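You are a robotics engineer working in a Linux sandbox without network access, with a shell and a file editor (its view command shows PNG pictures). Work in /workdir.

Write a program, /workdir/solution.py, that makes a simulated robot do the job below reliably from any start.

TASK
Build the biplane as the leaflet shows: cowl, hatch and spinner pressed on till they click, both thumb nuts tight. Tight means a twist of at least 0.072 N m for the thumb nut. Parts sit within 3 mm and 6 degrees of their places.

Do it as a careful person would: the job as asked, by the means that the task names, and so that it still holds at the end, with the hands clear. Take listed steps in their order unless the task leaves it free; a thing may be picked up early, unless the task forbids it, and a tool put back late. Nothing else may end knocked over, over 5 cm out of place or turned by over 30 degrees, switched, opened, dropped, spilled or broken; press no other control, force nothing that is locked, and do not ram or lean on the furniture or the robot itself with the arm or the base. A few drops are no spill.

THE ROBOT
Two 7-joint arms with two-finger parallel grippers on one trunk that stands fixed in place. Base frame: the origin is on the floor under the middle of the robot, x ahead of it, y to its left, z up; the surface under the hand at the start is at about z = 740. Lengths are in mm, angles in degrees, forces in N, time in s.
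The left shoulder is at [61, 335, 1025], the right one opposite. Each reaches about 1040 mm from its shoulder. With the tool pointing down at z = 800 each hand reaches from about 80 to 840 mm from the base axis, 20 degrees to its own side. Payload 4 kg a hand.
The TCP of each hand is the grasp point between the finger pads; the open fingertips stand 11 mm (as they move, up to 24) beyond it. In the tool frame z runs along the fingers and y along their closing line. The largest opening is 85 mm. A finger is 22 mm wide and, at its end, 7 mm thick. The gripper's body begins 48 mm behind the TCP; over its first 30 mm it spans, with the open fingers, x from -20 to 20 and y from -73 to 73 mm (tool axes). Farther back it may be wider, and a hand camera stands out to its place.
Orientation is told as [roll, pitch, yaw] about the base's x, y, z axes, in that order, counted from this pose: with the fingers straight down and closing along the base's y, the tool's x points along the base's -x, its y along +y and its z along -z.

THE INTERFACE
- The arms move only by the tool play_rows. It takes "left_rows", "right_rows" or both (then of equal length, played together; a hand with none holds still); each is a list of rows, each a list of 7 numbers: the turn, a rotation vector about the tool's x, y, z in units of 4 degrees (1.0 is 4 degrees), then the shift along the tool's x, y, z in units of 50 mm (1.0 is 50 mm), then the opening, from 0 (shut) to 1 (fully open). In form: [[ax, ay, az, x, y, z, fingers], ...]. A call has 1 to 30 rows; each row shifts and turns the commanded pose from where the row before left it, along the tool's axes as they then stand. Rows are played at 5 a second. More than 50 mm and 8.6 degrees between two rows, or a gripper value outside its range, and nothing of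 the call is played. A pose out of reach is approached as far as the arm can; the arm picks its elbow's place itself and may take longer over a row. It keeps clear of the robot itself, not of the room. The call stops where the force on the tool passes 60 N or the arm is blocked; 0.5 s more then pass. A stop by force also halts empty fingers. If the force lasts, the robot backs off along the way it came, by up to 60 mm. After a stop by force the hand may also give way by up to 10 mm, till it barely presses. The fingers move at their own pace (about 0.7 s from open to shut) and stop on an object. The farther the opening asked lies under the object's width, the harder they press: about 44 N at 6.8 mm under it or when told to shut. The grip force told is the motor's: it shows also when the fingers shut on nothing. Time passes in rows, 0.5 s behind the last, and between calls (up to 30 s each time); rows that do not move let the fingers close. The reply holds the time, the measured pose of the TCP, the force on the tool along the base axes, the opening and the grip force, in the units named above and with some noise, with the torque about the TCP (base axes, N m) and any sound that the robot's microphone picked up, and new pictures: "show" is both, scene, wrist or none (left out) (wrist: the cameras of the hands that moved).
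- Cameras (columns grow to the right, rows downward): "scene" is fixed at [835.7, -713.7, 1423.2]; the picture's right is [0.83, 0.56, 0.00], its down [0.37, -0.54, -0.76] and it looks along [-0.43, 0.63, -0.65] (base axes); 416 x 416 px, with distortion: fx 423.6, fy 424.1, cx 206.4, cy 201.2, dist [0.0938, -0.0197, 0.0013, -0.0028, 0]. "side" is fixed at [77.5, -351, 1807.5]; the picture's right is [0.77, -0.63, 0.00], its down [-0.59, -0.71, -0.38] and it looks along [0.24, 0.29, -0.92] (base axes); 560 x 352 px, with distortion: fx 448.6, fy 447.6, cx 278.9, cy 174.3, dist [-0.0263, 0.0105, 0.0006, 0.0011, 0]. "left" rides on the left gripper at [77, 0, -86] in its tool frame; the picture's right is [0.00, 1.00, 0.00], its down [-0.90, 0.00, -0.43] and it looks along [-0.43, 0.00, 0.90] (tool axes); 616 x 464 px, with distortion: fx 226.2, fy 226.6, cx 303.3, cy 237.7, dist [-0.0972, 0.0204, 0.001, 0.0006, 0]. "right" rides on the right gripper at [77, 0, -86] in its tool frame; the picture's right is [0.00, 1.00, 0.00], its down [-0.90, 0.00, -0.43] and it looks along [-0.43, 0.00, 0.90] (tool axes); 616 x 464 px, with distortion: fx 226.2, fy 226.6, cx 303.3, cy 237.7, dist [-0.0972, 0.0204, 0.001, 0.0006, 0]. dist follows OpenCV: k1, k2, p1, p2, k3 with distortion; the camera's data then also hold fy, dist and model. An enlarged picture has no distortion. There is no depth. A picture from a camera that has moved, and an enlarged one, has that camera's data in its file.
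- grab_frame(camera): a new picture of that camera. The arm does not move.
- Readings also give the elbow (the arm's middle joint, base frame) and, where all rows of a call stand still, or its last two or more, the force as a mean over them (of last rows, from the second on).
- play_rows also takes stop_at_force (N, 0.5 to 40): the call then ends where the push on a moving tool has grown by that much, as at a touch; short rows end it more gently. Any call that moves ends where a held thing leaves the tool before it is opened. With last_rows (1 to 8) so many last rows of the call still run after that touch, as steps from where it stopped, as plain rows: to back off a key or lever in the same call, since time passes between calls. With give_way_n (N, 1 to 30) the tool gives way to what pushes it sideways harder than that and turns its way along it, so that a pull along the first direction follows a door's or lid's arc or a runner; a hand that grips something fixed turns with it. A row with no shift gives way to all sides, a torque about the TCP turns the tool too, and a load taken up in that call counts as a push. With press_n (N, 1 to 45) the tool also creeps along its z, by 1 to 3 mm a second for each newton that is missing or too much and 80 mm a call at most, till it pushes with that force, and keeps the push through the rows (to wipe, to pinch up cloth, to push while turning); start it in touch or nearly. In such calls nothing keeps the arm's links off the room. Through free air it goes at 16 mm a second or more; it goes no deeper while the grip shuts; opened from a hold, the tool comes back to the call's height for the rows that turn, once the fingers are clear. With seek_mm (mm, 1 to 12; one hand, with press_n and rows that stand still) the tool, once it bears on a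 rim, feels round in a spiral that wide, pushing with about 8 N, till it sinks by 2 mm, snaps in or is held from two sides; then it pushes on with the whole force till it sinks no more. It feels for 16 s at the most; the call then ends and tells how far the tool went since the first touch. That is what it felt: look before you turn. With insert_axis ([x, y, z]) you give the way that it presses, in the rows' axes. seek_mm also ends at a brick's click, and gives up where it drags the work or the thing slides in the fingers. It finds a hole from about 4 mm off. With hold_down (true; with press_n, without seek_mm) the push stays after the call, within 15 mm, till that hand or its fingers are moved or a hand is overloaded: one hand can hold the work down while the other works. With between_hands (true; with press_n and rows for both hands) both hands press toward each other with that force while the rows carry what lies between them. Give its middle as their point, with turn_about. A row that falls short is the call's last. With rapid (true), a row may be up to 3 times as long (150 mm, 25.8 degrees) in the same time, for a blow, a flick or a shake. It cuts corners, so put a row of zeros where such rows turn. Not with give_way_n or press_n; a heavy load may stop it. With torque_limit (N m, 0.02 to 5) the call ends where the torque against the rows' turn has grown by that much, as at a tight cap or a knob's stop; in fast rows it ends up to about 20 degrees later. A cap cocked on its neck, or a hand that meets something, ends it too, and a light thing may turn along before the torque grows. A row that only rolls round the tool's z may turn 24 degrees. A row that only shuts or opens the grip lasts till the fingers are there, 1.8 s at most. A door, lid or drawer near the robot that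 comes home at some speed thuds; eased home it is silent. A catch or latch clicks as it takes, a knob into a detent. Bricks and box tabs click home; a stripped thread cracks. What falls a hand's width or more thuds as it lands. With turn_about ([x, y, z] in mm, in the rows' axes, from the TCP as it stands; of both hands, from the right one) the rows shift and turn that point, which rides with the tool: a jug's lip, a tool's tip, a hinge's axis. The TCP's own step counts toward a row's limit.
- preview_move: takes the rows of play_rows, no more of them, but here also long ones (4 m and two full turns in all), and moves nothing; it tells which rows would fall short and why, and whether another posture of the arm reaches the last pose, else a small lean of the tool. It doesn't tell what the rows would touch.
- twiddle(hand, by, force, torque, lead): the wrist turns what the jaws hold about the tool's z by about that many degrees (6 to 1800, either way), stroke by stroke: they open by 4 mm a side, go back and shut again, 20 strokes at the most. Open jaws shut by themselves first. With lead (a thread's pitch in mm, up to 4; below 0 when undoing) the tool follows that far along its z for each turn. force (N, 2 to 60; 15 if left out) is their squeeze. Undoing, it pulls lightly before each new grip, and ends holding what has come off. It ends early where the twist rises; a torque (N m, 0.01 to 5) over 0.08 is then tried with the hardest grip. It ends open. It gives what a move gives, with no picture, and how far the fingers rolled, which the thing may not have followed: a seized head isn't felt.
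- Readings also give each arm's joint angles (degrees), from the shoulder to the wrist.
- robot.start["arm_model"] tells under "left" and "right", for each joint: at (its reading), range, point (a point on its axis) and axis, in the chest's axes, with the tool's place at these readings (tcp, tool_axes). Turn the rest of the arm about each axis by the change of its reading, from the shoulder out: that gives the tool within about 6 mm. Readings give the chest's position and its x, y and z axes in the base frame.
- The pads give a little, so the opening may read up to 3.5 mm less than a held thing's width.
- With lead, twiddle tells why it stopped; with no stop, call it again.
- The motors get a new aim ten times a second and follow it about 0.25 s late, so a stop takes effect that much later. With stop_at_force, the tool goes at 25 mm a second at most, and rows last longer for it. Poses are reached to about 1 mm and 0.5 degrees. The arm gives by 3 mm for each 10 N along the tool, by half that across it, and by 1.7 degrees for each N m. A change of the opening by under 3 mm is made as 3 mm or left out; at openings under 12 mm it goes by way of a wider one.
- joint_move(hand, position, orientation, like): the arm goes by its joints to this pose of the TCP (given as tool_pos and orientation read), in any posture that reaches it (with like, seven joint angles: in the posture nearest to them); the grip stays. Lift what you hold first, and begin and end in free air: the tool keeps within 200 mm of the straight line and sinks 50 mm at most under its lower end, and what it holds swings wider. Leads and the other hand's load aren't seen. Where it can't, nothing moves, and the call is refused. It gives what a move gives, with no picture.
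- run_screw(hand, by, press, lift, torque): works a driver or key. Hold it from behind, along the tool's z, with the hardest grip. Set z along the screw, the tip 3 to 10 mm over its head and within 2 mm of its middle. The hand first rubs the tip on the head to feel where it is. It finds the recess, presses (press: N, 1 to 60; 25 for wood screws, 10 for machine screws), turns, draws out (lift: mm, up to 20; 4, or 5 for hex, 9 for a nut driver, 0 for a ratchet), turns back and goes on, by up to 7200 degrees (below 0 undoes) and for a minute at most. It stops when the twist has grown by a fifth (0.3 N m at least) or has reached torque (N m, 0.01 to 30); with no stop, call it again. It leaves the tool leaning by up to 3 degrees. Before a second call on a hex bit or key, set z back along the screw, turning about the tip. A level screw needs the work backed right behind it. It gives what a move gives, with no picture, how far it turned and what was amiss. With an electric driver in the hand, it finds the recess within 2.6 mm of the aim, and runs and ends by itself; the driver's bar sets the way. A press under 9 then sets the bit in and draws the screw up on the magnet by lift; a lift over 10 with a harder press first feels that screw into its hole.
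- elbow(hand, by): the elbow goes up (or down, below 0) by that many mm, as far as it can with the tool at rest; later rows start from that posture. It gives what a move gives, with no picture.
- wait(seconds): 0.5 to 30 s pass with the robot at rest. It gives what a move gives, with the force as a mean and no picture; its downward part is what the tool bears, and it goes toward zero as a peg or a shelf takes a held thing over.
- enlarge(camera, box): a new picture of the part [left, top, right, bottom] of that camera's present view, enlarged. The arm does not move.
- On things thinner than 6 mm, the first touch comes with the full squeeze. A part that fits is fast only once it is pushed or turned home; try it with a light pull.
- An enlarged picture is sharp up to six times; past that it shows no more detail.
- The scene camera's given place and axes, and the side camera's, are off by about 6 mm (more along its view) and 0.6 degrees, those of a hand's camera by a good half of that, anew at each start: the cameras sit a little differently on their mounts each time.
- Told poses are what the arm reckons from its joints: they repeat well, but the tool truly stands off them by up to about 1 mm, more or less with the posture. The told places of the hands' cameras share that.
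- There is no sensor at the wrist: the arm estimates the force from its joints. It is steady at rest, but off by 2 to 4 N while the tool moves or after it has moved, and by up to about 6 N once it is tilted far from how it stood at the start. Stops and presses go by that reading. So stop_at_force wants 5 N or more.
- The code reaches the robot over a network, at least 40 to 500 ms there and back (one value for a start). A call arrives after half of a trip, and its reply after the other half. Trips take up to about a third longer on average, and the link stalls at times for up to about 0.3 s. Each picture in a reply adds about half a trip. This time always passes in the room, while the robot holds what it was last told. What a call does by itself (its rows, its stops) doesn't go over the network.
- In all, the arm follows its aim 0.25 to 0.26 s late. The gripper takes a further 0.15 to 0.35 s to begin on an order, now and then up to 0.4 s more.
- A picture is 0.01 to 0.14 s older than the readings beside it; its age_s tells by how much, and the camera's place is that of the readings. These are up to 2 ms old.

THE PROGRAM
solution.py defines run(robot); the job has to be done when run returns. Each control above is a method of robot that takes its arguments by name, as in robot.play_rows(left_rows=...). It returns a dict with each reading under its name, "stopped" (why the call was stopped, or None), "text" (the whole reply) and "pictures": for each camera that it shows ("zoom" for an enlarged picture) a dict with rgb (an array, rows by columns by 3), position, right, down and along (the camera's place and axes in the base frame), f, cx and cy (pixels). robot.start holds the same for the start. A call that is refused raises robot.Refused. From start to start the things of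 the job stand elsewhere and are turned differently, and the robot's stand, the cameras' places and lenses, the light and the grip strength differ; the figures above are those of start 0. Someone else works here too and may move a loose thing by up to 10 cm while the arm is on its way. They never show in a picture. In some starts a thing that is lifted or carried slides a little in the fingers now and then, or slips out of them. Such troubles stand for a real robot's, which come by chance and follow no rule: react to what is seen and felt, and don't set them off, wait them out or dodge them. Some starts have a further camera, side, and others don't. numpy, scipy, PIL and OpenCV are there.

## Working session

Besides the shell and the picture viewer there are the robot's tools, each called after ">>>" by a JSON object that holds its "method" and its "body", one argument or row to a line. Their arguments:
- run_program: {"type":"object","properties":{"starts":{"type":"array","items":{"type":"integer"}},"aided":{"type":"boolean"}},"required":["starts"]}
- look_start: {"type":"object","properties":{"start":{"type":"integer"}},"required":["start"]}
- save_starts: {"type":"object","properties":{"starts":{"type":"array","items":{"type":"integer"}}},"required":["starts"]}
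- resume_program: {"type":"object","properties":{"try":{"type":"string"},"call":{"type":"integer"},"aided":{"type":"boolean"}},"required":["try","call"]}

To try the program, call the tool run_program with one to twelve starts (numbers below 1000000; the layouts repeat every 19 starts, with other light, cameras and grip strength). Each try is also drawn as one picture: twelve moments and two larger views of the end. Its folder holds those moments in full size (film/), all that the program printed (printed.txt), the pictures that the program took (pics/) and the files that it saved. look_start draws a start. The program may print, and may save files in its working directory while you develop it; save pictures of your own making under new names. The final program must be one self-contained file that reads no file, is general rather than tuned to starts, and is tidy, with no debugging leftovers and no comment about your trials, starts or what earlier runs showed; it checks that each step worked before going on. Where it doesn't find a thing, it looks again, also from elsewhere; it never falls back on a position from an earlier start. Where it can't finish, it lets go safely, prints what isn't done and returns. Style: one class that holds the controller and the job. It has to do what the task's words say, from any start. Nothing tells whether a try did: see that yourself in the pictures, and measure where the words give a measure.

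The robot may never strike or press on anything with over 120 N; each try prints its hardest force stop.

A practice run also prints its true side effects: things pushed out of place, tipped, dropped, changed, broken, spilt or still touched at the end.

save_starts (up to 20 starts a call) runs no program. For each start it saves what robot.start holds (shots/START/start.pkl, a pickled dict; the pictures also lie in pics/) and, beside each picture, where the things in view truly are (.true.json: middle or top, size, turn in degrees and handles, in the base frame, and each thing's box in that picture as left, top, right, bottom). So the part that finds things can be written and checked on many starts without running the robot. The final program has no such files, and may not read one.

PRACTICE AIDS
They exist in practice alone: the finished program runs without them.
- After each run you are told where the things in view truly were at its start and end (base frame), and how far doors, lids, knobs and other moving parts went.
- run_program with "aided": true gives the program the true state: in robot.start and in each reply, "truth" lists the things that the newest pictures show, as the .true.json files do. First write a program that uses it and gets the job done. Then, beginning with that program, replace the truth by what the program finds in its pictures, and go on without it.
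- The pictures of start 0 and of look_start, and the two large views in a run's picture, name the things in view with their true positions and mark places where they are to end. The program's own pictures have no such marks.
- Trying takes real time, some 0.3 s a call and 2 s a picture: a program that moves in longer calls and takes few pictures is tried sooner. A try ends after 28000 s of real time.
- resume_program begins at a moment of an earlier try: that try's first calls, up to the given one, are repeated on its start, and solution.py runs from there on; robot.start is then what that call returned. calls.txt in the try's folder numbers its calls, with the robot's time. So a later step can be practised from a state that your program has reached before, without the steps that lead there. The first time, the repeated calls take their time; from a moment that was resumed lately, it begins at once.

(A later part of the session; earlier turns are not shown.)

```bash
cd /workdir && cat dev/debug.py dev/res.sh dev/part.sh mk.sh dev/all.py dev/off.py; W=200 dev/part.sh 045_start198 "upper wing"
```

```text
import pickle, time, os, traceback
def light(things): return [(next((k for k in PARTS if PARTS[k].shape is s),None) or round(2*s.bodies[0][:,1].min()),p) for s,p in things]
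class Dbg(BiplaneBuilder):
    ntrouble=0; maxtrouble=10; nfit=0; save=True; quiet=False; tr=None
    def log(self,*a):
        with open('log.txt','a') as f: print(f"[{self.reading['time']:.0f}s c{self.robot.n}]",*[np.round(x,2).tolist() if isinstance(x,np.ndarray) else round(float(x),2) if isinstance(x,float) else x for x in a],file=f)
    def rel(self,pose):
        return to_step(inv(self.board)@pose).round(1)
    def play(self,hand,rows,goal,**o):
        if not o and not self.nopath and self.board is not None and len(rows)>2 and any(abs(v)>1e-6 for v in rows[0][:6]): self.check_path(hand,rows)
        ok=super().play(hand,rows,goal,**o)
        if not ok and not o: self.log('!! NOT ARRIVED',hand,to_step(inv(goal)@self.tool(hand)),self.reading['stopped'])
        return ok
    def check_path(self,hand,rows):
        t=self.aim[hand]; o=self.other(hand); worst=(9,); pts=hand_points(round(max(self.opening[hand],self.width(hand))))
        busy=[(hand_shape(round(self.width(o)),None),self.tool(o))]
        for i,r in enumerate(rows):
            t=t@from_step(np.r_[np.array(r[3:6])*50,np.array(r[:3])*4])
            if t[2,3]<self.board[2,3]+230: worst=min(worst,(clearance(apply(t,pts),self.scene(),3),i,'hand'))
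            worst=min(worst,(clearance(apply(t,pts[::5]),busy,15)-10,i,'other hand'))
            if hand in self.held and 2<i<len(rows)-3 and t[2,3]<self.board[2,3]+230: worst=min(worst,(clearance(apply(t@self.held[hand][1],PARTS[self.held[hand][0]].shape.points),self.scene(),3),i,'load'))
        if worst[0]<0.0: self.log('!! PATH',hand,*worst,'of',len(rows))
    def fit(self,views,what,guess,spread,pivot=None):
        r=super().fit(views,what,guess,spread,pivot); pv=guess if pivot is None else pivot
        if self.quiet: return r
        Dbg.nfit+=1
        self.log(f'fit{Dbg.nfit}',what,f'{r.score:.2f} doubt {r.doubt:.2f}','d',to_step(inv(pv)@r.pose@inv(guess)@pv).round(1))
        if self.save: self.draw(views,what,r.pose,f'f{Dbg.nfit:03d}_{what.replace(" ","")}',dict(guess=guess,spread=spread,pivot=pivot))
        return r
    def overlay(self,v,what,pose):
        im=np.ascontiguousarray((255*(np.clip(v.rgb,0,255)/255)**.8).astype(np.uint8)[:,:,::-1])
        if pose is None: return im
        P,D=self.edge_points(v,shape_of(what),pose,self.in_the_way(v,what),7)
        if len(P):
            off,h=self.nearest_edges(self.edge_profiles(v,P,D,pose,pose,2)[0])
            for (a,b),o,m in zip(self.project(v,apply(pose,P)),off,h): cv2.circle(im,(int(a*16),int(b*16)),16,(255,255,0) if abs(o)<1.2 and m>7 else (255,0,255),-1,cv2.LINE_AA,4)
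        return im
    def draw(self,views,what,pose,name,extra={}):
        for k,v in enumerate(views): cv2.imwrite(f'{name}_{k}.jpg',self.overlay(v,what,pose))
        pickle.dump(dict(views=[tuple(v._replace(rgb=cv2.imencode('.jpg',np.clip(v.rgb+.5,0,255).astype(np.uint8),[cv2.IMWRITE_JPEG_QUALITY,98,cv2.IMWRITE_JPEG_SAMPLING_FACTOR,cv2.IMWRITE_JPEG_SAMPLING_FACTOR_444])[1],hands=light(v.hands))) for v in views],what=what,pose=pose,state=self.state(),**extra),open(name+'.pkl','wb'))
    KEEP='easel aim opening told_mount mount_error board plane poses held mounted clicked lost fast'.split()
    def state(self):
        d={k:getattr(self,k) for k in self.KEEP if hasattr(self,k)}; d['held']={h:tuple(l) for h,l in self.held.items()}; return d
    def checkpoint(self,tag):
        pickle.dump(dict(self.state(),arm_model=self.robot.start['arm_model']),open(f'state_{self.robot.n}.pkl','wb')); self.log('CHECKPOINT',tag,'call',self.robot.n,f'real {time.time()-self.t0:.0f} cpu {time.process_time():.0f}')
    t0=time.time()
    def calibrate(self,hand):
        r=super().calibrate(hand); self.log('mount',hand,r,to_step(self.mount_error[hand]),'board',to_step(self.board)); return r
    def candidates(self,view,name):
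        r=super().candidates(view,name)
        if not self.quiet:
            Dbg.nfit+=1; self.log(f'cand{Dbg.nfit}',name,[apply(inv(self.board),s)[:2].round().tolist() for s in r])
            if view is not getattr(self,'lastview',None): self.draw([view],name,None,f'f{Dbg.nfit:03d}_search')
            self.lastview=view
        return r
    def recognise(self,sights,name,spot):
        q=self.quiet; self.quiet=True; t=time.process_time(); views=[s[0] for s in sights]
        try: r=super().recognise(sights,name,spot)
        finally: self.quiet=q
        if not q:
            Dbg.nfit+=1; self.log(f'rec{Dbg.nfit}',name,f'{r.score:.2f}',*([] if r.pose is None else [self.rel(r.pose),'awk',round(awkwardness(name,r.pose[2,:3]))]),f'{time.process_time()-t:.1f}s')
            self.draw(views,name,r.pose,f'f{Dbg.nfit:03d}_R{name.replace(" ","")}',dict(spot=spot))
        return r
    def nudge(self,name):
        self.log('NUDGE',name); self.nopath=True; r=super().nudge(name); self.nopath=False; self.log('nudged',r); return r
    def straighten(self,name):
        self.log('STRAIGHTEN',name); return super().straighten(name)
    def push_home(self,name):
        self.log('PUSH HOME',name,np.array(self.misplacement(name,self.poses[name]))); return super().push_home(name)
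    def park(self,hand,unwind=False):
        if unwind or self.wound_up(hand): self.log('UNWIND',hand,unwind,self.reading[hand+'_joint angles'])
        return super().park(hand,unwind)
    def hand_over(self,giver):
        self.log('HAND OVER',giver); plan=super().hand_over(giver); self.log('handed over',to_step(plan.grip.tool@frame(z=fingertip(plan.grip.width))@inv(DOWN)).round()); return plan
    def travel(self,hand,goal,then=()):
        t=time.process_time(); legs=self.route(hand,goal,then)
        if legs and hand in self.held:
            n,p,_=self.held[hand]; self.log('carry',n,[round(self.corners(n,g@p)[:,2].min()-self.board[2,3]) for g,_ in legs],f'{time.process_time()-t:.1f}s')
        return legs is not None and self.follow(hand,legs)
    def way_out(self,hand):
        r=super().way_out(hand)
        if r.any(): self.log('way out',r.round())
        return r
    def lay_down(self,hand):
        n=self.held[hand].name; self.log('LAY DOWN',n); self.laying=True
        try: super().lay_down(hand)
        finally: self.laying=False
    laying=False
    def choose(self,name,plans,*a):
        t=time.process_time(); r=super().choose(name,plans,*a)
        if r: self.log('PLAN',name,r[0],'grip',to_step(r[1].grip.tool@frame(z=fingertip(r[1].grip.width))@inv(DOWN)).round(),'gap',r[1].gap,'from',self.rel(r[1].pose),'lean',round(angle_between((r[1].pose@r[1].grip.tool)[:3,2],DOWNWARD)),'to',None if r[1].target is None else self.rel(r[1].target),f'{time.process_time()-t:.1f}s')
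        else: self.log('NO PLAN',name,f'{time.process_time()-t:.1f}s')
        return r
    def push(self,hand,goal):
        f0=self.force(hand); r=super().push(hand,goal); self.log('push','free' if r else 'stopped','left',(goal[:3,3]-self.tool(hand)[:3,3]).round(1),'dF',(self.force(hand)-f0).round(),'w',self.width(hand)); return r
    def wiggle(self,hand,way,r):
        t=self.tool(hand); f=self.force(hand); self.nopath=True; super().wiggle(hand,way,r); self.nopath=False; self.log('wiggle',r,(self.tool(hand)-t)[:3,3].round(1),(self.force(hand)-f).round())
    nopath=False
    def watch(self,hand,*a):
        r=super().watch(hand,*a); self.log('watch',r,self.rel(self.aim[hand])[:3].round(),self.reading[hand+'_orientation']); return r
    def press(self,hand,goal,way,limit):
        self.trace=[]; self.tr=(hand,goal,way,self.force(hand)); super().press(hand,goal,way,limit); self.log('press',self.clicked,' '.join(self.trace)); self.tr=None
    def move(self,*a,**k):
        r=super().move(*a,**k)
        if self.tr: h,g,w,f=self.tr; self.trace.append(f"{(self.tool(h)-g)[:3,3]@w:.1f}/{(f-self.force(h))@w:.0f}")
        return r
    def set_fingers(self,hand,w):
        super().set_fingers(hand,w); self.log('fingers',hand,float(w),'->',self.width(hand),self.reading[hand+'_gripper_force'])
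    def feed(self,hand,goal):
        self.log('feed clearance',clearance(apply(goal,hand_points(round(self.held[hand].width))),self.scene(),9)); return super().feed(hand,goal)
    def find_plane(self):
        super().find_plane(); self.log('PLANE',self.rel(self.plane),self.in_chocks(self.plane))
    def release(self,hand,*a):
        n,p,_=self.held[hand]; self.log('RELEASE',n,*(('at',self.rel(self.tool(hand)@p),'awk',round(awkwardness(n,(self.tool(hand)@p)[2,:3]))) if self.laying else ('rel seat',to_step(inv(self.plane@PARTS[n].seat)@self.tool(hand)@p).round(1)))); return super().release(hand,*a)
    def attempt(self,name):
        try: return super().attempt(name)
        except Exception as e:
            self.log('!! TROUBLE',name,repr(e)[:300]); self.tr=None
            if not isinstance(e,RuntimeError): self.log(traceback.format_exc())
            self.ntrouble+=1
            if self.ntrouble>self.maxtrouble: raise KeyError('too many troubles')
            raise
    def mount(self,name):
        self.checkpoint('before '+name); self.log('==== MOUNT',name); r=super().mount(name)
        if name in self.poses: self.log('==== DONE',name,r,'rel seat',to_step(inv(self.plane@PARTS[name].seat)@self.poses[name]).round(1))
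        return r
class Counter:
    def __init__(s,r,n=0): s._r=r; s.n=n; s.start=dict(r.start); s.Refused=r.Refused; s.lasttext=''
    def __getattr__(s,k):
        f=getattr(s._r,k)
        def g(**a):
            s.n+=1; r=f(**a); s.lasttext=r['text']
            extra={a_:str(b)[:110].split('; the commanded')[0] for a_,b in r.items() if k!='enlarge' and not any(a_.startswith(p) for p in('stopped in','stops so','left_','right_','chest','time','text','pictures','truth','left joints','right joints','left hand would','right hand would')) and b}
            if 'as much as was asked' in extra.get('stopped',''): del extra['stopped']
            if extra and k!='preview_move':
                with open('log.txt','a') as fh: print(f'   c{s.n} {k}',extra,*([r[a['hand']+x] for x in('_tool_pos','_orientation')] if k=='twiddle' else []),file=fh)
            return r
        return g
def make(robot,state=None):
    if not state:
        pickle.dump(robot.start['pictures'],open('wide.pkl','wb')); return Dbg(Counter(robot))
    st=pickle.load(open(state,'rb')); c=Counter(robot,int(state.split('_')[-1][:-4])); c.start['arm_model']=st.pop('arm_model')
    c.start['pictures']=pickle.load(open(os.path.dirname(state)+'/wide.pkl','rb')); pickle.dump(c.start['pictures'],open('wide.pkl','wb'))
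    b=Dbg(c); st['held']={h:Load(*l) for h,l in st['held'].items()}; b.__dict__.update(st); return b
#!/bin/bash
# usage: dev/res.sh RUN CALL part...   builds a solution that resumes there
cd /workdir; r=$1; c=$2; shift; shift; l=""; for p in "$@"; do l="$l'$p',"; done
cat > dev/r3.py <<EOT
def run(robot):
    b=make(robot,'/workdir/runs/$r/state_$c.pkl')
    for n in [$l]:
        if not b.mount(n): break
EOT
./mk.sh dev/r3.py
#!/bin/bash
# usage: dev/part.sh RUN_startS "part" [exclude pattern]
cd /workdir; dev/show.sh runs/$1 | awk -v p="==== MOUNT $2" 'index($0,"==== MOUNT"){on=index($0,p)} on' | grep -vE "${3:-NOTHING}" | sed 's/^\[[0-9]*s /[/' | cut -c1-${W:-150}
#!/bin/bash
cd /workdir; if [ -z "$1" ]; then cat src/*.py > solution.py; else cat src/*.py dev/debug.py $1 > solution.py; fi; python3 -m py_compile solution.py
def run(robot):
    print(os.getcwd())
    b=make(robot)
    try: b.build()
    finally: b.checkpoint('end')
"""offline helpers: load a saved fit"""
import os; os.environ["OMP_NUM_THREADS"]=os.environ["OPENBLAS_NUM_THREADS"]="1"
import sys,pickle,glob,os
sys.path.insert(0,'/workdir')
src=''.join(open(f).read() for f in sorted(glob.glob('/workdir/src/*.py')))+open('/workdir/dev/debug.py').read()
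exec(compile(src,'sol','exec'))
class R: n=0
def load(f,state=None):
    d=pickle.load(open(f,'rb')); b=Dbg.__new__(Dbg); b.__dict__.update(state or d['state']); b.robot=R; b.reading={'time':0}; b.quiet=True
    if not hasattr(b,'easel'): b.easel=easel_of(f,b)
    b.held={h:Load(*l) for h,l in b.held.items()}
    d['views']=[View(*v)._replace(rgb=cv2.imdecode(v[1],1).astype(np.float32),hands=[(PARTS[s].shape if s in PARTS else hand_shape(s),p) for s,p in v[6]]) for v in d['views']]
    return b,d
def ortho(b,v,pose,x0,x1,y0,y1,res=0.1,grid=5):
    xs,ys=np.arange(x0,x1,res),np.arange(y0,y1,res)
    g=np.stack([*np.meshgrid(xs,ys),np.zeros((len(ys),len(xs)))],-1)
    px=b.project(v,apply(pose,g)).astype(np.float32)
    im=cv2.remap(v.rgb,px,None,cv2.INTER_CUBIC); im=np.ascontiguousarray((255*(np.clip(im,0,255)/255)**.75).astype(np.uint8)[:,:,::-1])
    if grid:
      for x in np.arange(np.ceil(x0/grid)*grid,x1,grid):
        cv2.putText(im,f'{x:g}',(int((x-x0)/res)-8,10),0,.35,(255,255,0),1)
        for y in np.arange(np.ceil(y0/grid)*grid,y1,grid): cv2.circle(im,(int(round((x-x0)/res)),int(round((y-y0)/res))),1,(255,255,0),-1)
      for y in np.arange(np.ceil(y0/grid)*grid,y1,grid): cv2.putText(im,f'{y:g}',(0,int((y-y0)/res)+4),0,.35,(255,255,0),1)
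    return im

_easels={}
def easel_of(f,b):
    d=os.path.dirname(f)
    if d not in _easels:
        _easels[d]=b.board@frame(230,15,-12)
        for g in sorted(glob.glob(d+'/f*_search.pkl'))[:2]:
            c,e=load(g); c.find_easel(e['views'][0]); _easels[d]=c.easel
    return _easels[d]
[c608] ==== MOUNT upper wing
[c612] PLAN upper wing right grip [5,0,-4,0,0,90] gap 16 from [159,-240,12,0,0,0] lean 0 to [0.4,2.3,112,0,0,0.4] 0.9s
[c616] fit177 upper wing 1.00 doubt 0.11 d [-0.1,0.2,0.6,0,0,-0.1]
[c619] fingers right 0 -> 58 41.8
[c621] carry upper wing [154,154,140] 0.2s
[c624] watch True [-58,202,248] [0.1,-22.3,-89.8]
[c627] fit178 fuselage 0.94 doubt 0.17 d [-0.2,-0.2,-0.1,-0.3,-0.2,0]
[c627] fit179 fuselage 0.88 doubt 0.62 d [-0.5,0.2,-0.2,-0.1,-0.1,-0.1]
[c627] fit180 fuselage 0.88 doubt 0.58 d [-0.3,0.3,-0.2,0.1,0,0]
[c627] fit181 upper wing 0.95 doubt 0.10 d [0.2,0.1,0.3,0,-0.2,0]
[c628] feed clearance 9
[c634] push free left [0.1,0,1.1] dF [0,1,1] w 57.5
[c637] !! PATH right -1.04 3 load of 7
[c640] RELEASE upper wing rel seat [-0.5,0.4,1.3,-0.2,-0.1,-0.3]
[c641] fingers right 68 -> 68 0.1
[c645] fit182 fuselage 0.81 doubt 0.60 d [-0.2,-0.2,0,-0.1,0,-0.1]
[c645] fit183 fuselage 0.87 doubt 0.60 d [-0.8,-0.1,-0.5,0,0,-0.4]
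[c645] fit184 fuselage 0.87 doubt 0.57 d [-0.6,0,-0.5,0.1,0.1,-0.3]
[c645] fit185 upper wing 0.93 doubt 0.10 d [-0.6,0.6,0.8,0.2,-0.2,-0.2]
[c645] ==== DONE upper wing True rel seat [-0.7,0.9,0.8,0.1,-0.2,-0.2]
[c645] CHECKPOINT before left nut call 645 real 618 cpu 77
```

```bash
cd /workdir && sed -n 1,330p src/a_geom.py
```

```text
"""Builds the biplane kit as its leaflet shows.

Every part is found by fitting a model of its edges to the hand cameras' pictures: before it is
gripped, again in the fingers, and once more after it has been let go on the plane.

Poses are 4 x 4 matrices, lengths are in mm and angles in degrees.  The board's frame has its origin
on the mat under the middle of the two wing studs, x towards the plane's tail and z up.  A part's own
frame has the board's axes when the part sits on the plane.
"""
from collections import namedtuple
from contextlib import suppress
from functools import lru_cache
from itertools import islice, product

import cv2
import numpy as np
from scipy.linalg import null_space
from scipy.ndimage import gaussian_filter1d
from scipy.optimize import least_squares
from scipy.spatial import ConvexHull, Delaunay
from scipy.spatial.transform import Rotation

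inv = np.linalg.inv
norm = np.linalg.norm


# ---------------------------------------------------------------------------------------- poses

def frame(x=0.0, y=0.0, z=0.0, yaw=0.0, pitch=0.0, roll=0.0):
    pose = np.eye(4)
    pose[:3, :3] = Rotation.from_euler("xyz", [roll, pitch, yaw], degrees=True).as_matrix()
    pose[:3, 3] = x, y, z
    return pose


def from_step(step):
    """The pose of a shift and a rotation vector, six numbers."""
    pose = np.eye(4)
    pose[:3, :3] = Rotation.from_rotvec(step[3:], degrees=True).as_matrix()
    pose[:3, 3] = step[:3]
    return pose


def to_step(pose):
    return np.r_[pose[:3, 3], Rotation.from_matrix(pose[:3, :3]).as_rotvec(degrees=True)]


def apply(pose, points):
    return np.asarray(points, float) @ pose[:3, :3].T + pose[:3, 3]


def shifted(pose, shift):
    """The pose moved along the axes of the frame that it is given in."""
    return frame(*shift) @ pose


def raised(pose, height):
    return shifted(pose, (0, 0, height))


def wrap(angle):
    return (angle + 180) % 360 - 180


def heading(pose):
    """The turn of a pose about the vertical, with its lean taken out."""
    return np.degrees(np.arctan2(pose[1, 0] - pose[0, 1], pose[0, 0] + pose[1, 1]))


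def levelled(pose):
    return frame(*pose[:3, 3], heading(pose))


def angle_between(a, b):
    return np.degrees(np.arccos(np.clip(np.dot(a, b), -1, 1)))


DOWN = frame(pitch=180)     # the tool with its fingers straight down, closing along y


def path(start, goal, step, turn, spin=None):
    """The tool's poses along a straight line, turning by spin about the vertical (the short way if None)."""
    if spin is None:
        spin = wrap(heading(goal @ DOWN) - heading(start @ DOWN))
    lean = to_step(inv(frame(yaw=spin) @ start) @ goal)[3:]
    shift = goal[:3, 3] - start[:3, 3]
    count = int(max(1, np.ceil(norm(shift) / step), np.ceil((abs(spin) + norm(lean)) / turn)))
    shares = np.linspace(0, 1, count + 1)
    poses = np.array([frame(yaw=spin * share) @ start @ from_step(np.r_[0, 0, 0, lean * share]) for share in shares])
    poses[:, :3, 3] = start[:3, 3] + np.outer(shares, shift)
    return poses


# --------------------------------------------------------------------------------------- shapes

# edges: sharp edges and printed lines; rounds: point clouds of curved bodies, seen by their
# outlines; bodies, solids: the corners and the face planes of convex bodies, which hide things and are
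# in the hand's way; corners: those of all bodies; points: these and more along the edges; tints: its
# colours, before a "|" those that it is looked for by.
Shape = namedtuple("Shape", "edges rounds bodies solids corners points tints")

# The logarithms of red and of blue over green, less those of the mat.
TINTS = {"mat": (0, 0), "table": (0.08, 0.32), "grey": (0.2, 0.13), "wood": (0.32, -0.12), "gold": (0.33, -0.55),
         "yellow": (0.42, -1.15), "red": (1.05, -0.1), "green": (-0.22, -0.28), "blue": (-0.1, 0.58)}


def shape(edges=(), rounds=(), bodies=(), tints=" ".join(TINTS)):
    solids = [np.unique(ConvexHull(body).equations.round(4), axis=0) for body in bodies]
    edges = np.concatenate(edges) if len(edges) else np.zeros((0, 2, 3))
    along = np.linspace(edges[:, 0], edges[:, 1], 12).reshape(-1, 3)
    return Shape(edges, list(rounds), bodies, solids, np.concatenate(bodies), np.concatenate([*bodies, along]), tints)


def line(points, closed=False):
    points = np.array(points, float)
    segments = np.stack([points, np.roll(points, -1, axis=0)], axis=1)
    return segments if closed else segments[:-1]


def rect(x0, x1, y0, y1, z):
    return line([(x0, y0, z), (x1, y0, z), (x1, y1, z), (x0, y1, z)], True)


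def box(x0, x1, y0, y1, z0, z1):
    return np.array(list(product((x0, x1), (y0, y1), (z0, z1))), float)


def ring(centre, radius, axis=2, count=24):
    angles = (np.arange(count) + 0.5) * 2 * np.pi / count
    points = np.zeros((count, 3))
    points[:, [i for i in range(3) if i != axis]] = np.c_[np.cos(angles), np.sin(angles)]
    return points * radius * (1 + 3.3 / count ** 2) + centre


def circle(centre, radius, axis=2, count=24):
    return line(ring(centre, radius, axis, count), True)


def turned(profile, axis, centre=(0, 0, 0), count=24):
    """A round body from (place along the axis, radius) pairs."""
    return np.concatenate([ring(centre + np.eye(3)[axis] * at, r, axis, count) for at, r in profile])


def prism(outline, axis, low, high):
    """The corners of an outline drawn out along an axis."""
    return np.concatenate([np.insert(np.array(outline, float), axis, at, axis=1) for at in (low, high)])


def prism_edges(outline, axis, low, high):
    near, far = np.split(prism(outline, axis, low, high), 2)
    return np.concatenate([line(near, True), line(far, True), np.stack([near, far], axis=1)])


def mirrored(points):
    """The points and their mirror images in y."""
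    return np.concatenate([points, np.array(points) * (1, -1, 1)])


def both_sides(bodies):
    return bodies + [body * (1, -1, 1) for body in bodies]


def fingertip(width):
    """How far the fingertips stand beyond the TCP at this opening."""
    return 24.3 + 57.15 * (np.sqrt(1 - (width / 114.3 - 0.09) ** 2) - 0.996)


def hand_boxes(width):
    """The gripper at this opening, with its camera and wrist, in the tool's frame."""
    half, tip = width / 2, fingertip(width)
    finger = [(-11, 11, half, half + 7.5, tip - 37.5, tip),
              (-11.5, 11.5, half + 4, half + 13.5, tip - 40, tip - 5),
              (-15, 15, max(half - 4, 0), half + 31, -50, tip - 38),
              (-20, 20, 0, max(half + 32, 62), -95, -48)]
    other = [(x0, x1, -y1, -y0, z0, z1) for x0, x1, y0, y1, z0, z1 in finger]
    return finger + other + [(-56, 40, -40, 40, -170, -80), (64, 101, -24, 24, -120, -79),
                             (-48, 84, -48, 48, -260, -120)]


@lru_cache
def hand_shape(width, count=8):
    """The gripper's shape; with a count of None also that of its camera and wrist."""
    return shape(bodies=[box(*limits) for limits in hand_boxes(width)[:count]])


@lru_cache
def hand_points(width):
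    """Points on the hand's surface, closest together on the fingers."""
    clouds = []
    for limits in hand_boxes(width):
        spacing = 3 if limits[5] > -10 else 8
        axes = [np.linspace(a, b, int((b - a) / spacing) + 2) for a, b in np.reshape(limits, (3, 2))]
        grid = np.stack(np.meshgrid(*axes), axis=-1).reshape(-1, 3)
        clouds.append(grid[((grid == limits[::2]) | (grid == limits[1::2])).any(axis=1)])
    return np.concatenate(clouds)


def hands_apart(one, other, margin=2.5):
    """Whether two hands with these grips on one part can both open."""
    points = apply(one.tool, hand_points(round(one.width) + 10))
    return all(clearance(points, [(hand_shape(round(other.width) + gap, None), other.tool)], 3) >= margin
               for gap in (0, 16))


def points_of(things):
    return np.concatenate([apply(pose, body.points) for body, pose in things])


def hidden(points, eye, things):
    """Which of the points cannot be seen from the eye for the (shape, pose) things."""
    result = np.zeros(len(points), bool)
    for body, pose in things:
        back = inv(pose)
        local = apply(back, points)
        rays = apply(back, eye) - local
        for planes in body.solids:
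            outside = local @ planes[:, :3].T + planes[:, 3] + 0.25
            slope = rays @ planes[:, :3].T
            slope[np.abs(slope) < 1e-9] = 1e-9
            crossing = -outside / slope
            enter = np.where(slope < 0, crossing, 0).max(axis=1)
            leave = np.where(slope > 0, crossing, 1).min(axis=1)
            result |= np.maximum(enter, 0) < np.minimum(leave, 1)
    return result


def clearance(points, things, enough=25.0):
    """The least distance from the points to the (shape, pose) things; below 0 inside one."""
    least = enough
    for body, pose in things:
        local = apply(inv(pose), points)
        near = (local > body.corners.min(axis=0) - enough) & (local < body.corners.max(axis=0) + enough)
        local = local[near.all(axis=1)]
        for planes in body.solids if len(local) else ():
            least = min(least, (local @ planes[:, :3].T + planes[:, 3]).max(axis=1).min())
    return least


# -------------------------------------------------------------------------------------- the kit

def fuselage_shape():
    deck = [(-58, 0), (-58, 15.5), (-62.7, 15.5), (-62.7, 11.8), (-65.9, 11.8), (-65.9, 18.9),
            (95.7, 18.9), (143.2, 12), (182.1, 12), (182.1, 0)]
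    side = [line([(x, y, 60) for x, y in deck]),
            line([(-65.9, 18.9, 60), (-65.9, 18.9, 22), (95.7, 18.9, 22)]),
            line([(-16.9, 19, 25.5), (19.9, 19, 25.5), (19.9, 19, 32.4), (-16.9, 19, 32.4)], True)]
    top = [rect(-53.5, -24.5, -15.5, 15.5, 63), rect(-51.5, -26.5, -10.5, 10.5, 63),
           rect(40.5, 87.5, -15.5, 15.5, 63), rect(43.5, 84.5, -9.5, 9.5, 63),
           rect(-14, 14, -33, 33, 111.8), rect(154.6, 177.6, -2.5, 2.5, 60)]
    pillars = [np.r_[box(x - 2, x + 2, 12, 16, 60, 61), box(at - 2, at + 2, 24, 28, 108, 109)]
               for x, at in ((-15, -9), (24, 9))]
    bodies = [box(-65.9, 95.7, -18.9, 18.9, 22, 60), box(-14, 14, -33, 33, 108.7, 111.8),
              np.r_[box(95, 95.7, -18.9, 18.9, 22, 60), box(143, 143.2, -12, 12, 44, 60)],
              box(143, 182.1, -12, 12, 44, 60), box(-53.5, -24.5, -15.5, 15.5, 60, 63),
              box(40.5, 87.5, -15.5, 15.5, 60, 63), box(152, 182, -8, 8, 0, 44)]
    bodies += both_sides(pillars + [box(-2.5, 2.5, 21.5, 26.5, 111, 128), box(146, 150, 6, 10, 60, 68),
                                    box(-73, -27, 39, 61, 0, 8), box(-68, -32, 44, 56, 0, 36),
                                    np.r_[box(-62, -36, 0, 19, 20, 26), box(-52, -48, 44, 45, 16, 20)]])
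    return shape([mirrored(np.concatenate(side))] + top, bodies=bodies, tints="red wood grey")


def stands_shape():
    bodies = [box(-33, -14.5, 218, 252, 0, 6), box(-47, -33, 228, 242, 0, 5),
              box(-14.5, -4, 330, 340, 0, 36), box(-30, -14.5, 333, 337, 28, 32),
              box(-52, -41, -345, -335, 0, 36), box(-60, -52, -342, -338, 28, 32), box(143, 181, 170, 187, 0, 11)]
    bodies += both_sides([box(82, 112, 127, 143, 0, 8)])
    bodies += [box(x0, x1, y - 6, y + 6, 0, 12) for x0, x1, y in (
        (55, 111, 268), (55, 111, 342), (132, 196, 258), (132, 196, 344), (52, 116, -258),
        (52, 116, -344), (132, 196, -160), (132, 196, -320))]
    return shape(bodies=bodies, tints="wood gold grey")


def block_shape(length, width, height, tints):
    def outline(inset, z):
        return rect(inset - length / 2, length / 2 - inset, inset - width / 2, width / 2 - inset, z)

    foot, waist, top = outline(2, 0), outline(0, 2), outline(0.2, height - 0.25)
    uprights = np.stack([outline(0.15, 2)[:, 0], top[:, 0]], axis=1)
    return shape([foot, waist, top, uprights], [], [np.r_[foot[:, 0], waist[:, 0], top[:, 0]]], tints)


def cover_shape(length, marks, tints, dome=()):
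    half = [(19, 0), (19, 10.4), (17, 14.6), (13, 18)]
    outline = half + [(-y, z) for y, z in half[::-1]]
    ends = -length / 2, length / 2
    edges = prism_edges(outline, 0, *ends)
    edges = edges[~(edges[:, :, 2] == 10.4).all(axis=1)]
    return shape([edges, *marks], [], [prism(outline, 0, *ends), *dome], tints)


def hatch_shape():
    foot = ring((0, 0, 18), np.array([23.1, 11, 0]))
    dome = np.r_[foot, ring((0, 0, 24), np.array([16, 7.5, 0]), count=12), [(0, 0, 27)]]
    return cover_shape(54, [line(foot, True)], "red | grey blue table", [dome])


def cowl_shape():
    return cover_shape(36, [rect(x - 0.8, x + 0.8, -8, 8, 18) for x in (-9, -3, 3, 9)], "grey wood mat")


def motor_shape():
    plate = [(-15, -16), (15, -16), (15, 16), (-15, 16)]
    can = turned([(-9, 11), (-24, 11), (-26, 10)], 0)
    collar = turned([(-26, 5), (-29, 5)], 0)
    shaft = turned([(-29, 2), (-41, 2), (-42, 1.1)], 0, count=12)
    return shape([prism_edges(plate, 0, -4, 0), circle((-26, 0, 0), 10, 0)], [can, collar, shaft],
                 [prism(plate, 0, -4, 0), can, collar, shaft, turned([(-4, 9), (-9, 9)], 0)], "gold wood | yellow grey")


def propeller_shape():
    hub = turned([(0, 6.75), (-8, 6.75)], 0)
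    chords = np.array([(3.7, 8, 3.1), (3.6, 15, 5.4), (2.3, 23, 6.5), (1.4, 31, 5.1), (0.8, 37, 3.4), (0.5, 40, 1.7)])
    blades = [np.r_[chords, chords[::-1] * (-1, 1, -1)] * (1, end, end) - (4, 0, 0) for end in (1, -1)]
    return shape([line(blade) for blade in blades], [hub],
                 [hub, *(np.r_[blade, blade + (0.3, 0, 0)] for blade in blades)], "grey wood")


def spinner_shape():
    cone = turned([(0, 8), (-7.5, 8), (-11.5, 7), (-15, 5), (-17.3, 2.6), (-18.3, 0.6)], 0)
    return shape([circle((0, 0, 0), radius, 0) for radius in (8, 2.3)], [cone], [cone], "yellow | gold grey")


def tailplane_shape():
    half = [(-6, 14), (3.2, 49.2), (5.5, 53.2), (12, 57.6), (18, 58), (27.7, 57.7), (33.4, 52.8),
            (36, 48.4)]
    outline = half + [(x, -y) for x, y in half[::-1]]
    edges = [mirrored(line([(5, y, 5), (34, y, 5)])) for y in (36, 46)]
    for z in (0, 5):
        edges += [line([(x, y, z) for x, y in outline], True), mirrored(circle((0, 8, z), 2.5, count=12)),
                  rect(6.6, 29.4, -2.3, 2.3, z)]
```

```bash
cd /workdir && cat src/c_vision.py; ls runs/045_start198 | grep -E "f1(7[5-9]|8[0-9])"; ls runs/045_start198 | grep -vE "^f[0-9]|state"
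```

```text
    # ------------------------------------------------------------------------------- seeing

    @staticmethod
    def camera_pose(picture):
        left, _, right = np.linalg.svd(np.c_[picture["right"], picture["down"], picture["along"]])
        pose = frame(*picture["position"])
        pose[:3, :3] = left @ right
        return pose

    def view(self, hand, picture):
        lens = (picture["f"], picture.get("fy", picture["f"]), picture["cx"], picture["cy"],
                np.array(picture.get("dist", np.zeros(5)), float))
        rgb = cv2.GaussianBlur(picture["rgb"].astype(np.float32), (0, 0), 0.7)
        camera = self.camera_pose(picture)
        hands = [(hand_shape(round(self.width(each))), self.tool(each)) for each in HANDS]
        hands += [(PARTS[name].shape, self.tool(each) @ pose) for each, (name, pose, _) in self.held.items()]
        return View(hand, rgb, camera, lens, camera @ inv(self.told_mount[hand]), self.width(hand), hands)

    def planned_view(self, hand, tool):
        """What a picture from this pose of the tool would be like, but for what it shows."""
        return self.view(hand, self.wide[hand])._replace(camera=tool @ self.told_mount[hand], tool=tool)

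    def eye(self, view):
        return view.camera @ self.mount_error[view.hand]

    def project(self, view, points):
        fx, fy, cx, cy, (k1, k2, p1, p2, k3) = view.lens
        local = apply(inv(self.eye(view)), points)
        x, y = (local[..., i] / np.maximum(local[..., 2], 1) for i in (0, 1))
        r2 = np.minimum(x * x + y * y, 4)
        gain = 1 + r2 * (k1 + r2 * (k2 + r2 * k3))
        return np.stack([fx * (x * gain + 2 * p1 * x * y + p2 * (r2 + 2 * x * x)) + cx,
                         fy * (y * gain + 2 * p2 * x * y + p1 * (r2 + 2 * y * y)) + cy], axis=-1)

    def look(self, hand, points=None, margin=10.0):
        """A picture from a hand's camera, enlarged to hold these points with a margin round them."""
        if points is not None:
            planned = self.planned_view(hand, self.tool(hand))
            around = np.asarray(points)[:, None] + box(*(-margin, margin) * 3)
            size = np.array(planned.rgb.shape[1::-1])
            pixels = np.clip(self.project(planned, around.reshape(-1, 3)), 0, size)
            per_mm = planned.lens[0] / norm(points - planned.camera[:3, 3], axis=1).min()
            share = max((np.ptp(pixels, axis=0) / size).max(), 1 / 6, per_mm / 3.5)     # the models are no finer
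            if share < 0.8:
                corner = (pixels.min(axis=0) + pixels.max(axis=0) - size * share) / 2
                corner = np.clip(corner, 0, size * (1 - share))
                limits = [int(v) for v in np.r_[corner, corner + size * share]]
                return self.view(hand, self.robot.enlarge(camera=hand, box=limits)["pictures"]["zoom"])
        return self.view(hand, self.robot.grab_frame(camera=hand)["pictures"][hand])

    def viewpoint(self, hand, target, distance, yaw, tilt=0.0, inward=8.0):
        """The tool's pose from which its camera sees target, inward degrees off the fingers' direction."""
        pose = frame(yaw=yaw, pitch=-tilt) @ DOWN
        sight = apply(frame(pitch=-inward), (0, 0, distance))
        pose[:3, 3] = target - apply(pose, self.told_mount[hand][:3, 3] + sight)
        return pose

    def scene(self, without=None):
        """The (shape, pose) of everything that is known to stand on the table, but for one part."""
        things = [(FUSELAGE, self.plane), (STANDS, self.board), (EASEL, self.easel)]
        return things + [(PARTS[name].shape, pose) for name, pose in self.poses.items() if name != without]

    def in_the_way(self, view, what):
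        """What may hide a part or the fuselage in a picture."""
        return [thing for thing in self.scene() + view.hands if thing[0] is not shape_of(what)]

    def edge_points(self, view, body, pose, others, spacing):
        """Points on the edges of a shape that the picture should show, and the edges' directions."""
        edges = [body.edges]
        for cloud in body.rounds:
            pixels = self.project(view, apply(pose, cloud)).astype(np.float32)
            edges.append(line(cloud[cv2.convexHull(pixels, returnPoints=False)[:, 0]], True))
        edges = np.concatenate(edges)
        ends = self.project(view, apply(pose, edges))
        lengths = np.minimum(norm(ends[:, 1] - ends[:, 0], axis=1), 900)
        reach = np.cumsum(lengths)
        along = np.arange(spacing / 2, reach[-1], spacing)
        which = np.searchsorted(reach, along)
        directions = edges[which, 1] - edges[which, 0]
        points = edges[which, 1] - directions * ((reach[which] - along) / lengths[which])[:, None]
        world, eye = apply(pose, points), self.eye(view)
        pixels = self.project(view, world)
        keep = ((pixels > 4) & (pixels < np.array(view.rgb.shape[1::-1]) - 5)).all(axis=1)
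        keep &= (world - eye[:3, 3]) @ eye[:3, 2] > 20
        keep[keep] = ~hidden(world[keep], eye[:3, 3], [(body, pose)] + others)
        return points[keep], (directions / norm(directions, axis=1)[:, None])[keep]

    def edge_profiles(self, view, points, directions, pose, pivot, reach):
        """Across each edge point: the picture's contrast at every half pixel up to reach, and how many
        pixels the point moves that way for each of the six steps of the pose about the pivot."""
        world = apply(pose, points)
        pixels = self.project(view, world)
        slopes = np.stack([self.project(view, world + 0.01 * axis) - pixels for axis in np.eye(3)], axis=2) / 0.01
        along = np.einsum("nij,nj->ni", slopes, directions @ pose[:3, :3].T)
        along /= norm(along, axis=1)[:, None] + 1e-9
        across = along[:, ::-1] * (1, -1)
        per_mm = np.einsum("ni,nij->nj", across, slopes)
        per_radian = np.cross(world - pivot[:3, 3], per_mm)
        jacobian = np.c_[per_mm @ pivot[:3, :3], np.radians(per_radian @ pivot[:3, :3])]
        offsets = np.arange(-2 * reach - 2, 2 * reach + 3) / 2
        colours = 0
        for aside in (-1.5, 0, 1.5):
            grid = ((pixels + aside * along)[:, None] + across[:, None] * offsets[:, None]).astype(np.float32)
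            colours += cv2.remap(view.rgb, grid, None, cv2.INTER_CUBIC, borderMode=cv2.BORDER_REPLICATE) / 3
        colours = 255 * (np.maximum(colours, 0) / 255) ** 0.7
        return norm(colours[:, 4:] - colours[:, :-4], axis=2), jacobian

    @staticmethod
    def best_step(contrast, jacobian, spread):
        """The step, likely within spread, that lays most edge points on contrast."""
        random = np.random.default_rng(0)
        contrast = np.sqrt(np.minimum(contrast, 50))
        middle, width = contrast.shape[1] // 2, norm(jacobian * spread, axis=1).mean()
        steps = np.r_[np.zeros((1, 6)), random.normal(size=(1500, 6)) * spread]
        for share in (0.3, 0.2, 0.13, 0.08, 0.05, 0.03):
            smooth = gaussian_filter1d(contrast, np.clip(share * width, 1, 6), axis=1)
            columns = np.clip(np.rint(2 * steps @ jacobian.T).astype(int) + middle, 0, 2 * middle)
            merit = smooth[np.arange(len(smooth)), columns].mean(axis=1)
            merit -= 0.03 * ((steps / spread) ** 2).sum(axis=1)
            best = steps[np.argsort(-merit)[:24]]
            steps = np.r_[best, np.repeat(best, 25, axis=0) + random.normal(size=(600, 6)) * spread * share]
        return best[0]

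    @staticmethod
    def nearest_edges(contrast):
        """For each profile the place of the contrast peak near its middle, in pixels, and its height."""
        reach = contrast.shape[1] // 2
        peaks = (contrast[:, 1:-1] >= contrast[:, 2:]) & (contrast[:, 1:-1] > contrast[:, :-2])
        merit = np.sqrt(contrast[:, 1:-1]) * peaks * np.exp(-(np.arange(1 - reach, reach) / reach) ** 2)
        column = merit.argmax(axis=1) + 1
        a, b, c = (contrast[np.arange(len(column)), column + i] for i in (-1, 0, 1))
        offset = column - reach + np.clip((a - c) / 2 / np.minimum(a - 2 * b + c, -1e-6), -0.5, 0.5)
        return offset / 2, b * peaks.any(axis=1)

    def fit(self, views, what, guess, spread, pivot=None):
        """The pose of a part or of the "fuselage".  spread says how far off the guess may be:
        in mm along and degrees about the axes of the pivot, which is the guess itself if None."""
        body = shape_of(what)
        pivot = guess if pivot is None else pivot
        spread = np.array(spread, float)
        others = [self.in_the_way(view, what) for view in views]
        step, pose = np.zeros(6), guess

        def sample(spacing):
            found = [(view, *self.edge_points(view, body, pose, things, spacing))
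                     for view, things in zip(views, others)]
            return [entry for entry in found if len(entry[1])]

        def measure(samples, reach):
            centre = pivot @ frame(*step[:3])
            results = [self.edge_profiles(*entry, pose, centre, reach) for entry in samples]
            return [np.concatenate(column) for column in zip(*results)]

        for stage, reach in enumerate((None, 4, 3, 2, 2, 2)):
            if stage in (0, 1, 3):
                samples = sample(4 if stage else 8)
                if sum(len(entry[1]) for entry in samples) < 15:
                    return Fit(guess)
            if reach is None:
                reach = int(np.clip(3 * norm(measure(samples, 1)[1] * spread, axis=1).max(), 6, 80))
                step = self.best_step(*measure(samples, reach), spread)
            else:
                contrast, jacobian = measure(samples, reach)
                offset, height = self.nearest_edges(contrast)
                weight = np.clip((height - 4) / 25, 0, 1) / (1 + (3 * offset / reach) ** 2) ** 2
                per_mm = norm(jacobian[:, :3], axis=1)      # neighbouring points share the model's errors
                weight *= np.minimum(0.4 / per_mm, 1) / (0.1 + (0.15 * per_mm) ** 2)
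                information = jacobian.T @ (jacobian * weight[:, None]) + np.diag(spread ** -2.0)
                step = step + np.linalg.solve(information, jacobian.T @ (weight * offset) - step / spread ** 2)
            pose = pivot @ from_step(step) @ inv(pivot) @ guess
        shown = (np.abs(offset) < 1.2) & (height > 7)
        return Fit(pose, shown.mean(), np.sum(2 * shown - 1), np.sqrt(np.diag(inv(information))[:2].max()))

    def silhouettes(self, view, things, margin):
        """A mask of the pixels that the (shape, pose) things cover, with a margin in mm."""
        mask, eye = np.zeros(view.rgb.shape[:2], np.uint8), self.eye(view)
        for cloud in [apply(pose, cloud) for body, pose in things for cloud in body.bodies]:
            depth = (cloud - eye[:3, 3]) @ eye[:3, 2]
            if depth.min() > 5:
                hull = cv2.convexHull(self.project(view, cloud).astype(np.int32))
                cv2.fillConvexPoly(mask, hull, 1)
                cv2.polylines(mask, [hull], True, 1, int(2 + 2 * margin * view.lens[0] / depth.mean()))
        return mask

    def plan_view(self, view, pose, xs, ys):
        """The picture as it falls on the x-y plane of a pose, and where it shows that plane."""
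        grid = np.stack([*np.meshgrid(xs, ys, indexing="ij"), np.zeros((len(xs), len(ys)))], axis=-1)
        world, eye = apply(pose, grid), self.eye(view)
        pixels = self.project(view, world).astype(np.float32)
        seen = ((pixels > 1) & (pixels < np.array(view.rgb.shape[1::-1]) - 2)).all(axis=-1)
        seen &= (world - eye[:3, 3]) @ eye[:3, 2] > 0.5 * norm(world - eye[:3, 3], axis=-1)
        seen &= cv2.remap(self.silhouettes(view, view.hands, 4), pixels, None, cv2.INTER_NEAREST) == 0
        return cv2.remap(view.rgb, pixels, None, cv2.INTER_LINEAR), seen

    # ------------------------------------------------------------- finding the board and cameras

    def match_board(self, views, height):
        """The board's rough pose, from the pattern of its yellow wings, and how well that matches."""
        cell, span = 5.0, np.arange(-500, 500.1, 5.0)
        xs, ys = np.arange(-200, 1300, cell), np.arange(-1000, 1000, cell)
        votes = np.zeros((len(xs), len(ys)), np.float32)
        for view in views:
            rgb, seen = self.plan_view(view, frame(z=height + 18), xs, ys)
            red, green, blue = np.moveaxis(rgb + 6, -1, 0)
            votes += seen * np.where((green > 1.9 * blue) & (red > green) & (red < 1.7 * green), 1, -1)
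        wings = [apply(part.stand, part.shape.corners)[:, :2] for name, part in PARTS.items()
                 if "wing" in name or name == "tailplane"]

        def match(yaw):
            pattern = np.zeros((len(span), len(span)), np.uint8)
            for corners in wings:
                cells = (corners @ frame(yaw=yaw)[:2, :2].T - span[0]) / cell
                cv2.fillConvexPoly(pattern, cv2.convexHull(np.rint(cells[:, ::-1]).astype(np.int32)), 1)
            border = cv2.dilate(pattern, np.ones((7, 7), np.uint8)) - pattern
            merit = cv2.matchTemplate(np.sign(votes), pattern - border.astype(np.float32), cv2.TM_CCORR)
            i, j = np.unravel_index(merit.argmax(), merit.shape)
            return merit[i, j] / (pattern + border).sum(), yaw, xs[i] - span[0], ys[j] - span[0]

        rough = max(match(yaw) for yaw in range(-180, 180, 4))[1]
        merit, yaw, x, y = max(match(yaw) for yaw in rough + np.arange(-3, 3.1, 0.5))
        return frame(x, y, height, yaw), merit

    def find_board(self):
        height = MAT_HEIGHT
        views = [self.view(hand, self.wide[hand]) for hand in HANDS]
        for x in (None, 520, 380, 650):
            if x is not None:
                for hand, side in HANDS.items():
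                    self.travel(hand, frame(x, side * 220, height + 380) @ DOWN)
                views = [self.look(hand) for hand in HANDS]
            self.board, merit = self.match_board(views, height)
            self.plane, self.easel = self.board, self.board @ frame(230, 15, TABLE_Z)
            if merit > 0.45:
                self.poses = {name: self.board @ part.stand for name, part in PARTS.items()
                              if part.stand is not None}
                return True
        return False

    def find_easel(self, view):
        """Takes note of where the easel stands behind the board, if a picture from high above shows it."""
        fits = [self.fit([view], "easel", self.board @ frame(265, y, TABLE_Z), (15, 25, 0.5, 0.2, 0.5, 6))
                for y in (-60, 0, 60, 120)]
        best = max(fits, key=lambda fit: fit.support)
        if best.score > 0.85 and best.support > 50:
            self.easel = best.pose

    def calibrate(self, hand):
        """Finds how the camera really sits on the hand, and the board's pose, from several views of
        the fuselage."""
        side = HANDS[hand]
        self.park(self.other(hand))
        sightings = []
        for yaw, tilt in ((30, 0), (120, 0), (210, 0), (120, 28), (30, 28), (90, -12), (180, 20)):
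            if len(sightings) == 5:
                break
            target = apply(self.board, (30, 0, 70))
            yaw = self.bearing(hand, self.board) + side * (yaw + 20)
            if not self.travel(hand, self.viewpoint(hand, target, 260, yaw, tilt)):
                continue
            self.wait()
            view = self.look(hand, apply(self.board, box(-66, 150, -30, 30, 60, 112)), 5)
            fit = self.fit([view], "fuselage", self.board, (5, 5, 5, 0.6, 0.6, 1.2))
            if fit.score > 0.6:
                sightings.append((view.camera, inv(self.eye(view)) @ fit.pose))
                self.solve_mount(hand, sightings)
        return len(sightings) >= 3

    def solve_mount(self, hand, sightings):
        def level(x):
            return frame(*x[6:])

        def misfit(x):
            errors = [to_step(inv(level(x)) @ camera @ from_step(x[:6]) @ seen) / (0.3, 0.3, 0.3, 0.1, 0.1, 0.1)
                      for camera, seen in sightings]
            return np.r_[np.ravel(errors), x[:6] / (4, 4, 4, 0.5, 0.5, 0.5), (x[8] - MAT_HEIGHT) / 0.4]

        start = np.r_[to_step(self.mount_error[hand]), self.board[:3, 3], heading(self.board)]
        solution = least_squares(misfit, start, loss="soft_l1", f_scale=2).x
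        self.mount_error[hand] = from_step(solution[:6])
        change = level(solution) @ inv(self.board)
        self.poses = {name: change @ pose for name, pose in self.poses.items()}
        self.board = self.plane = level(solution)

f175_rightwing.pkl
f175_rightwing_0.jpg
f176_rightstrut.pkl
f176_rightstrut_0.jpg
f176_rightstrut_1.jpg
f177_upperwing.pkl
f177_upperwing_0.jpg
f178_fuselage.pkl
f178_fuselage_0.jpg
f179_fuselage.pkl
f179_fuselage_0.jpg
f180_fuselage.pkl
f180_fuselage_0.jpg
f181_upperwing.pkl
f181_upperwing_0.jpg
f181_upperwing_1.jpg
f182_fuselage.pkl
f182_fuselage_0.jpg
f183_fuselage.pkl
f183_fuselage_0.jpg
f184_fuselage.pkl
f184_fuselage_0.jpg
f185_upperwing.pkl
f185_upperwing_0.jpg
f185_upperwing_1.jpg
f186_leftnut.pkl
f186_leftnut_0.jpg
f187_leftnut.pkl
f187_leftnut_0.jpg
f188_fuselage.pkl
f188_fuselage_0.jpg
f188_fuselage_1.jpg
f189_fuselage.pkl
f189_fuselage_0.jpg
f189_fuselage_1.jpg
calls.txt
film
film.png
log.txt
pics
printed.txt
solution.py
wide.pkl
```

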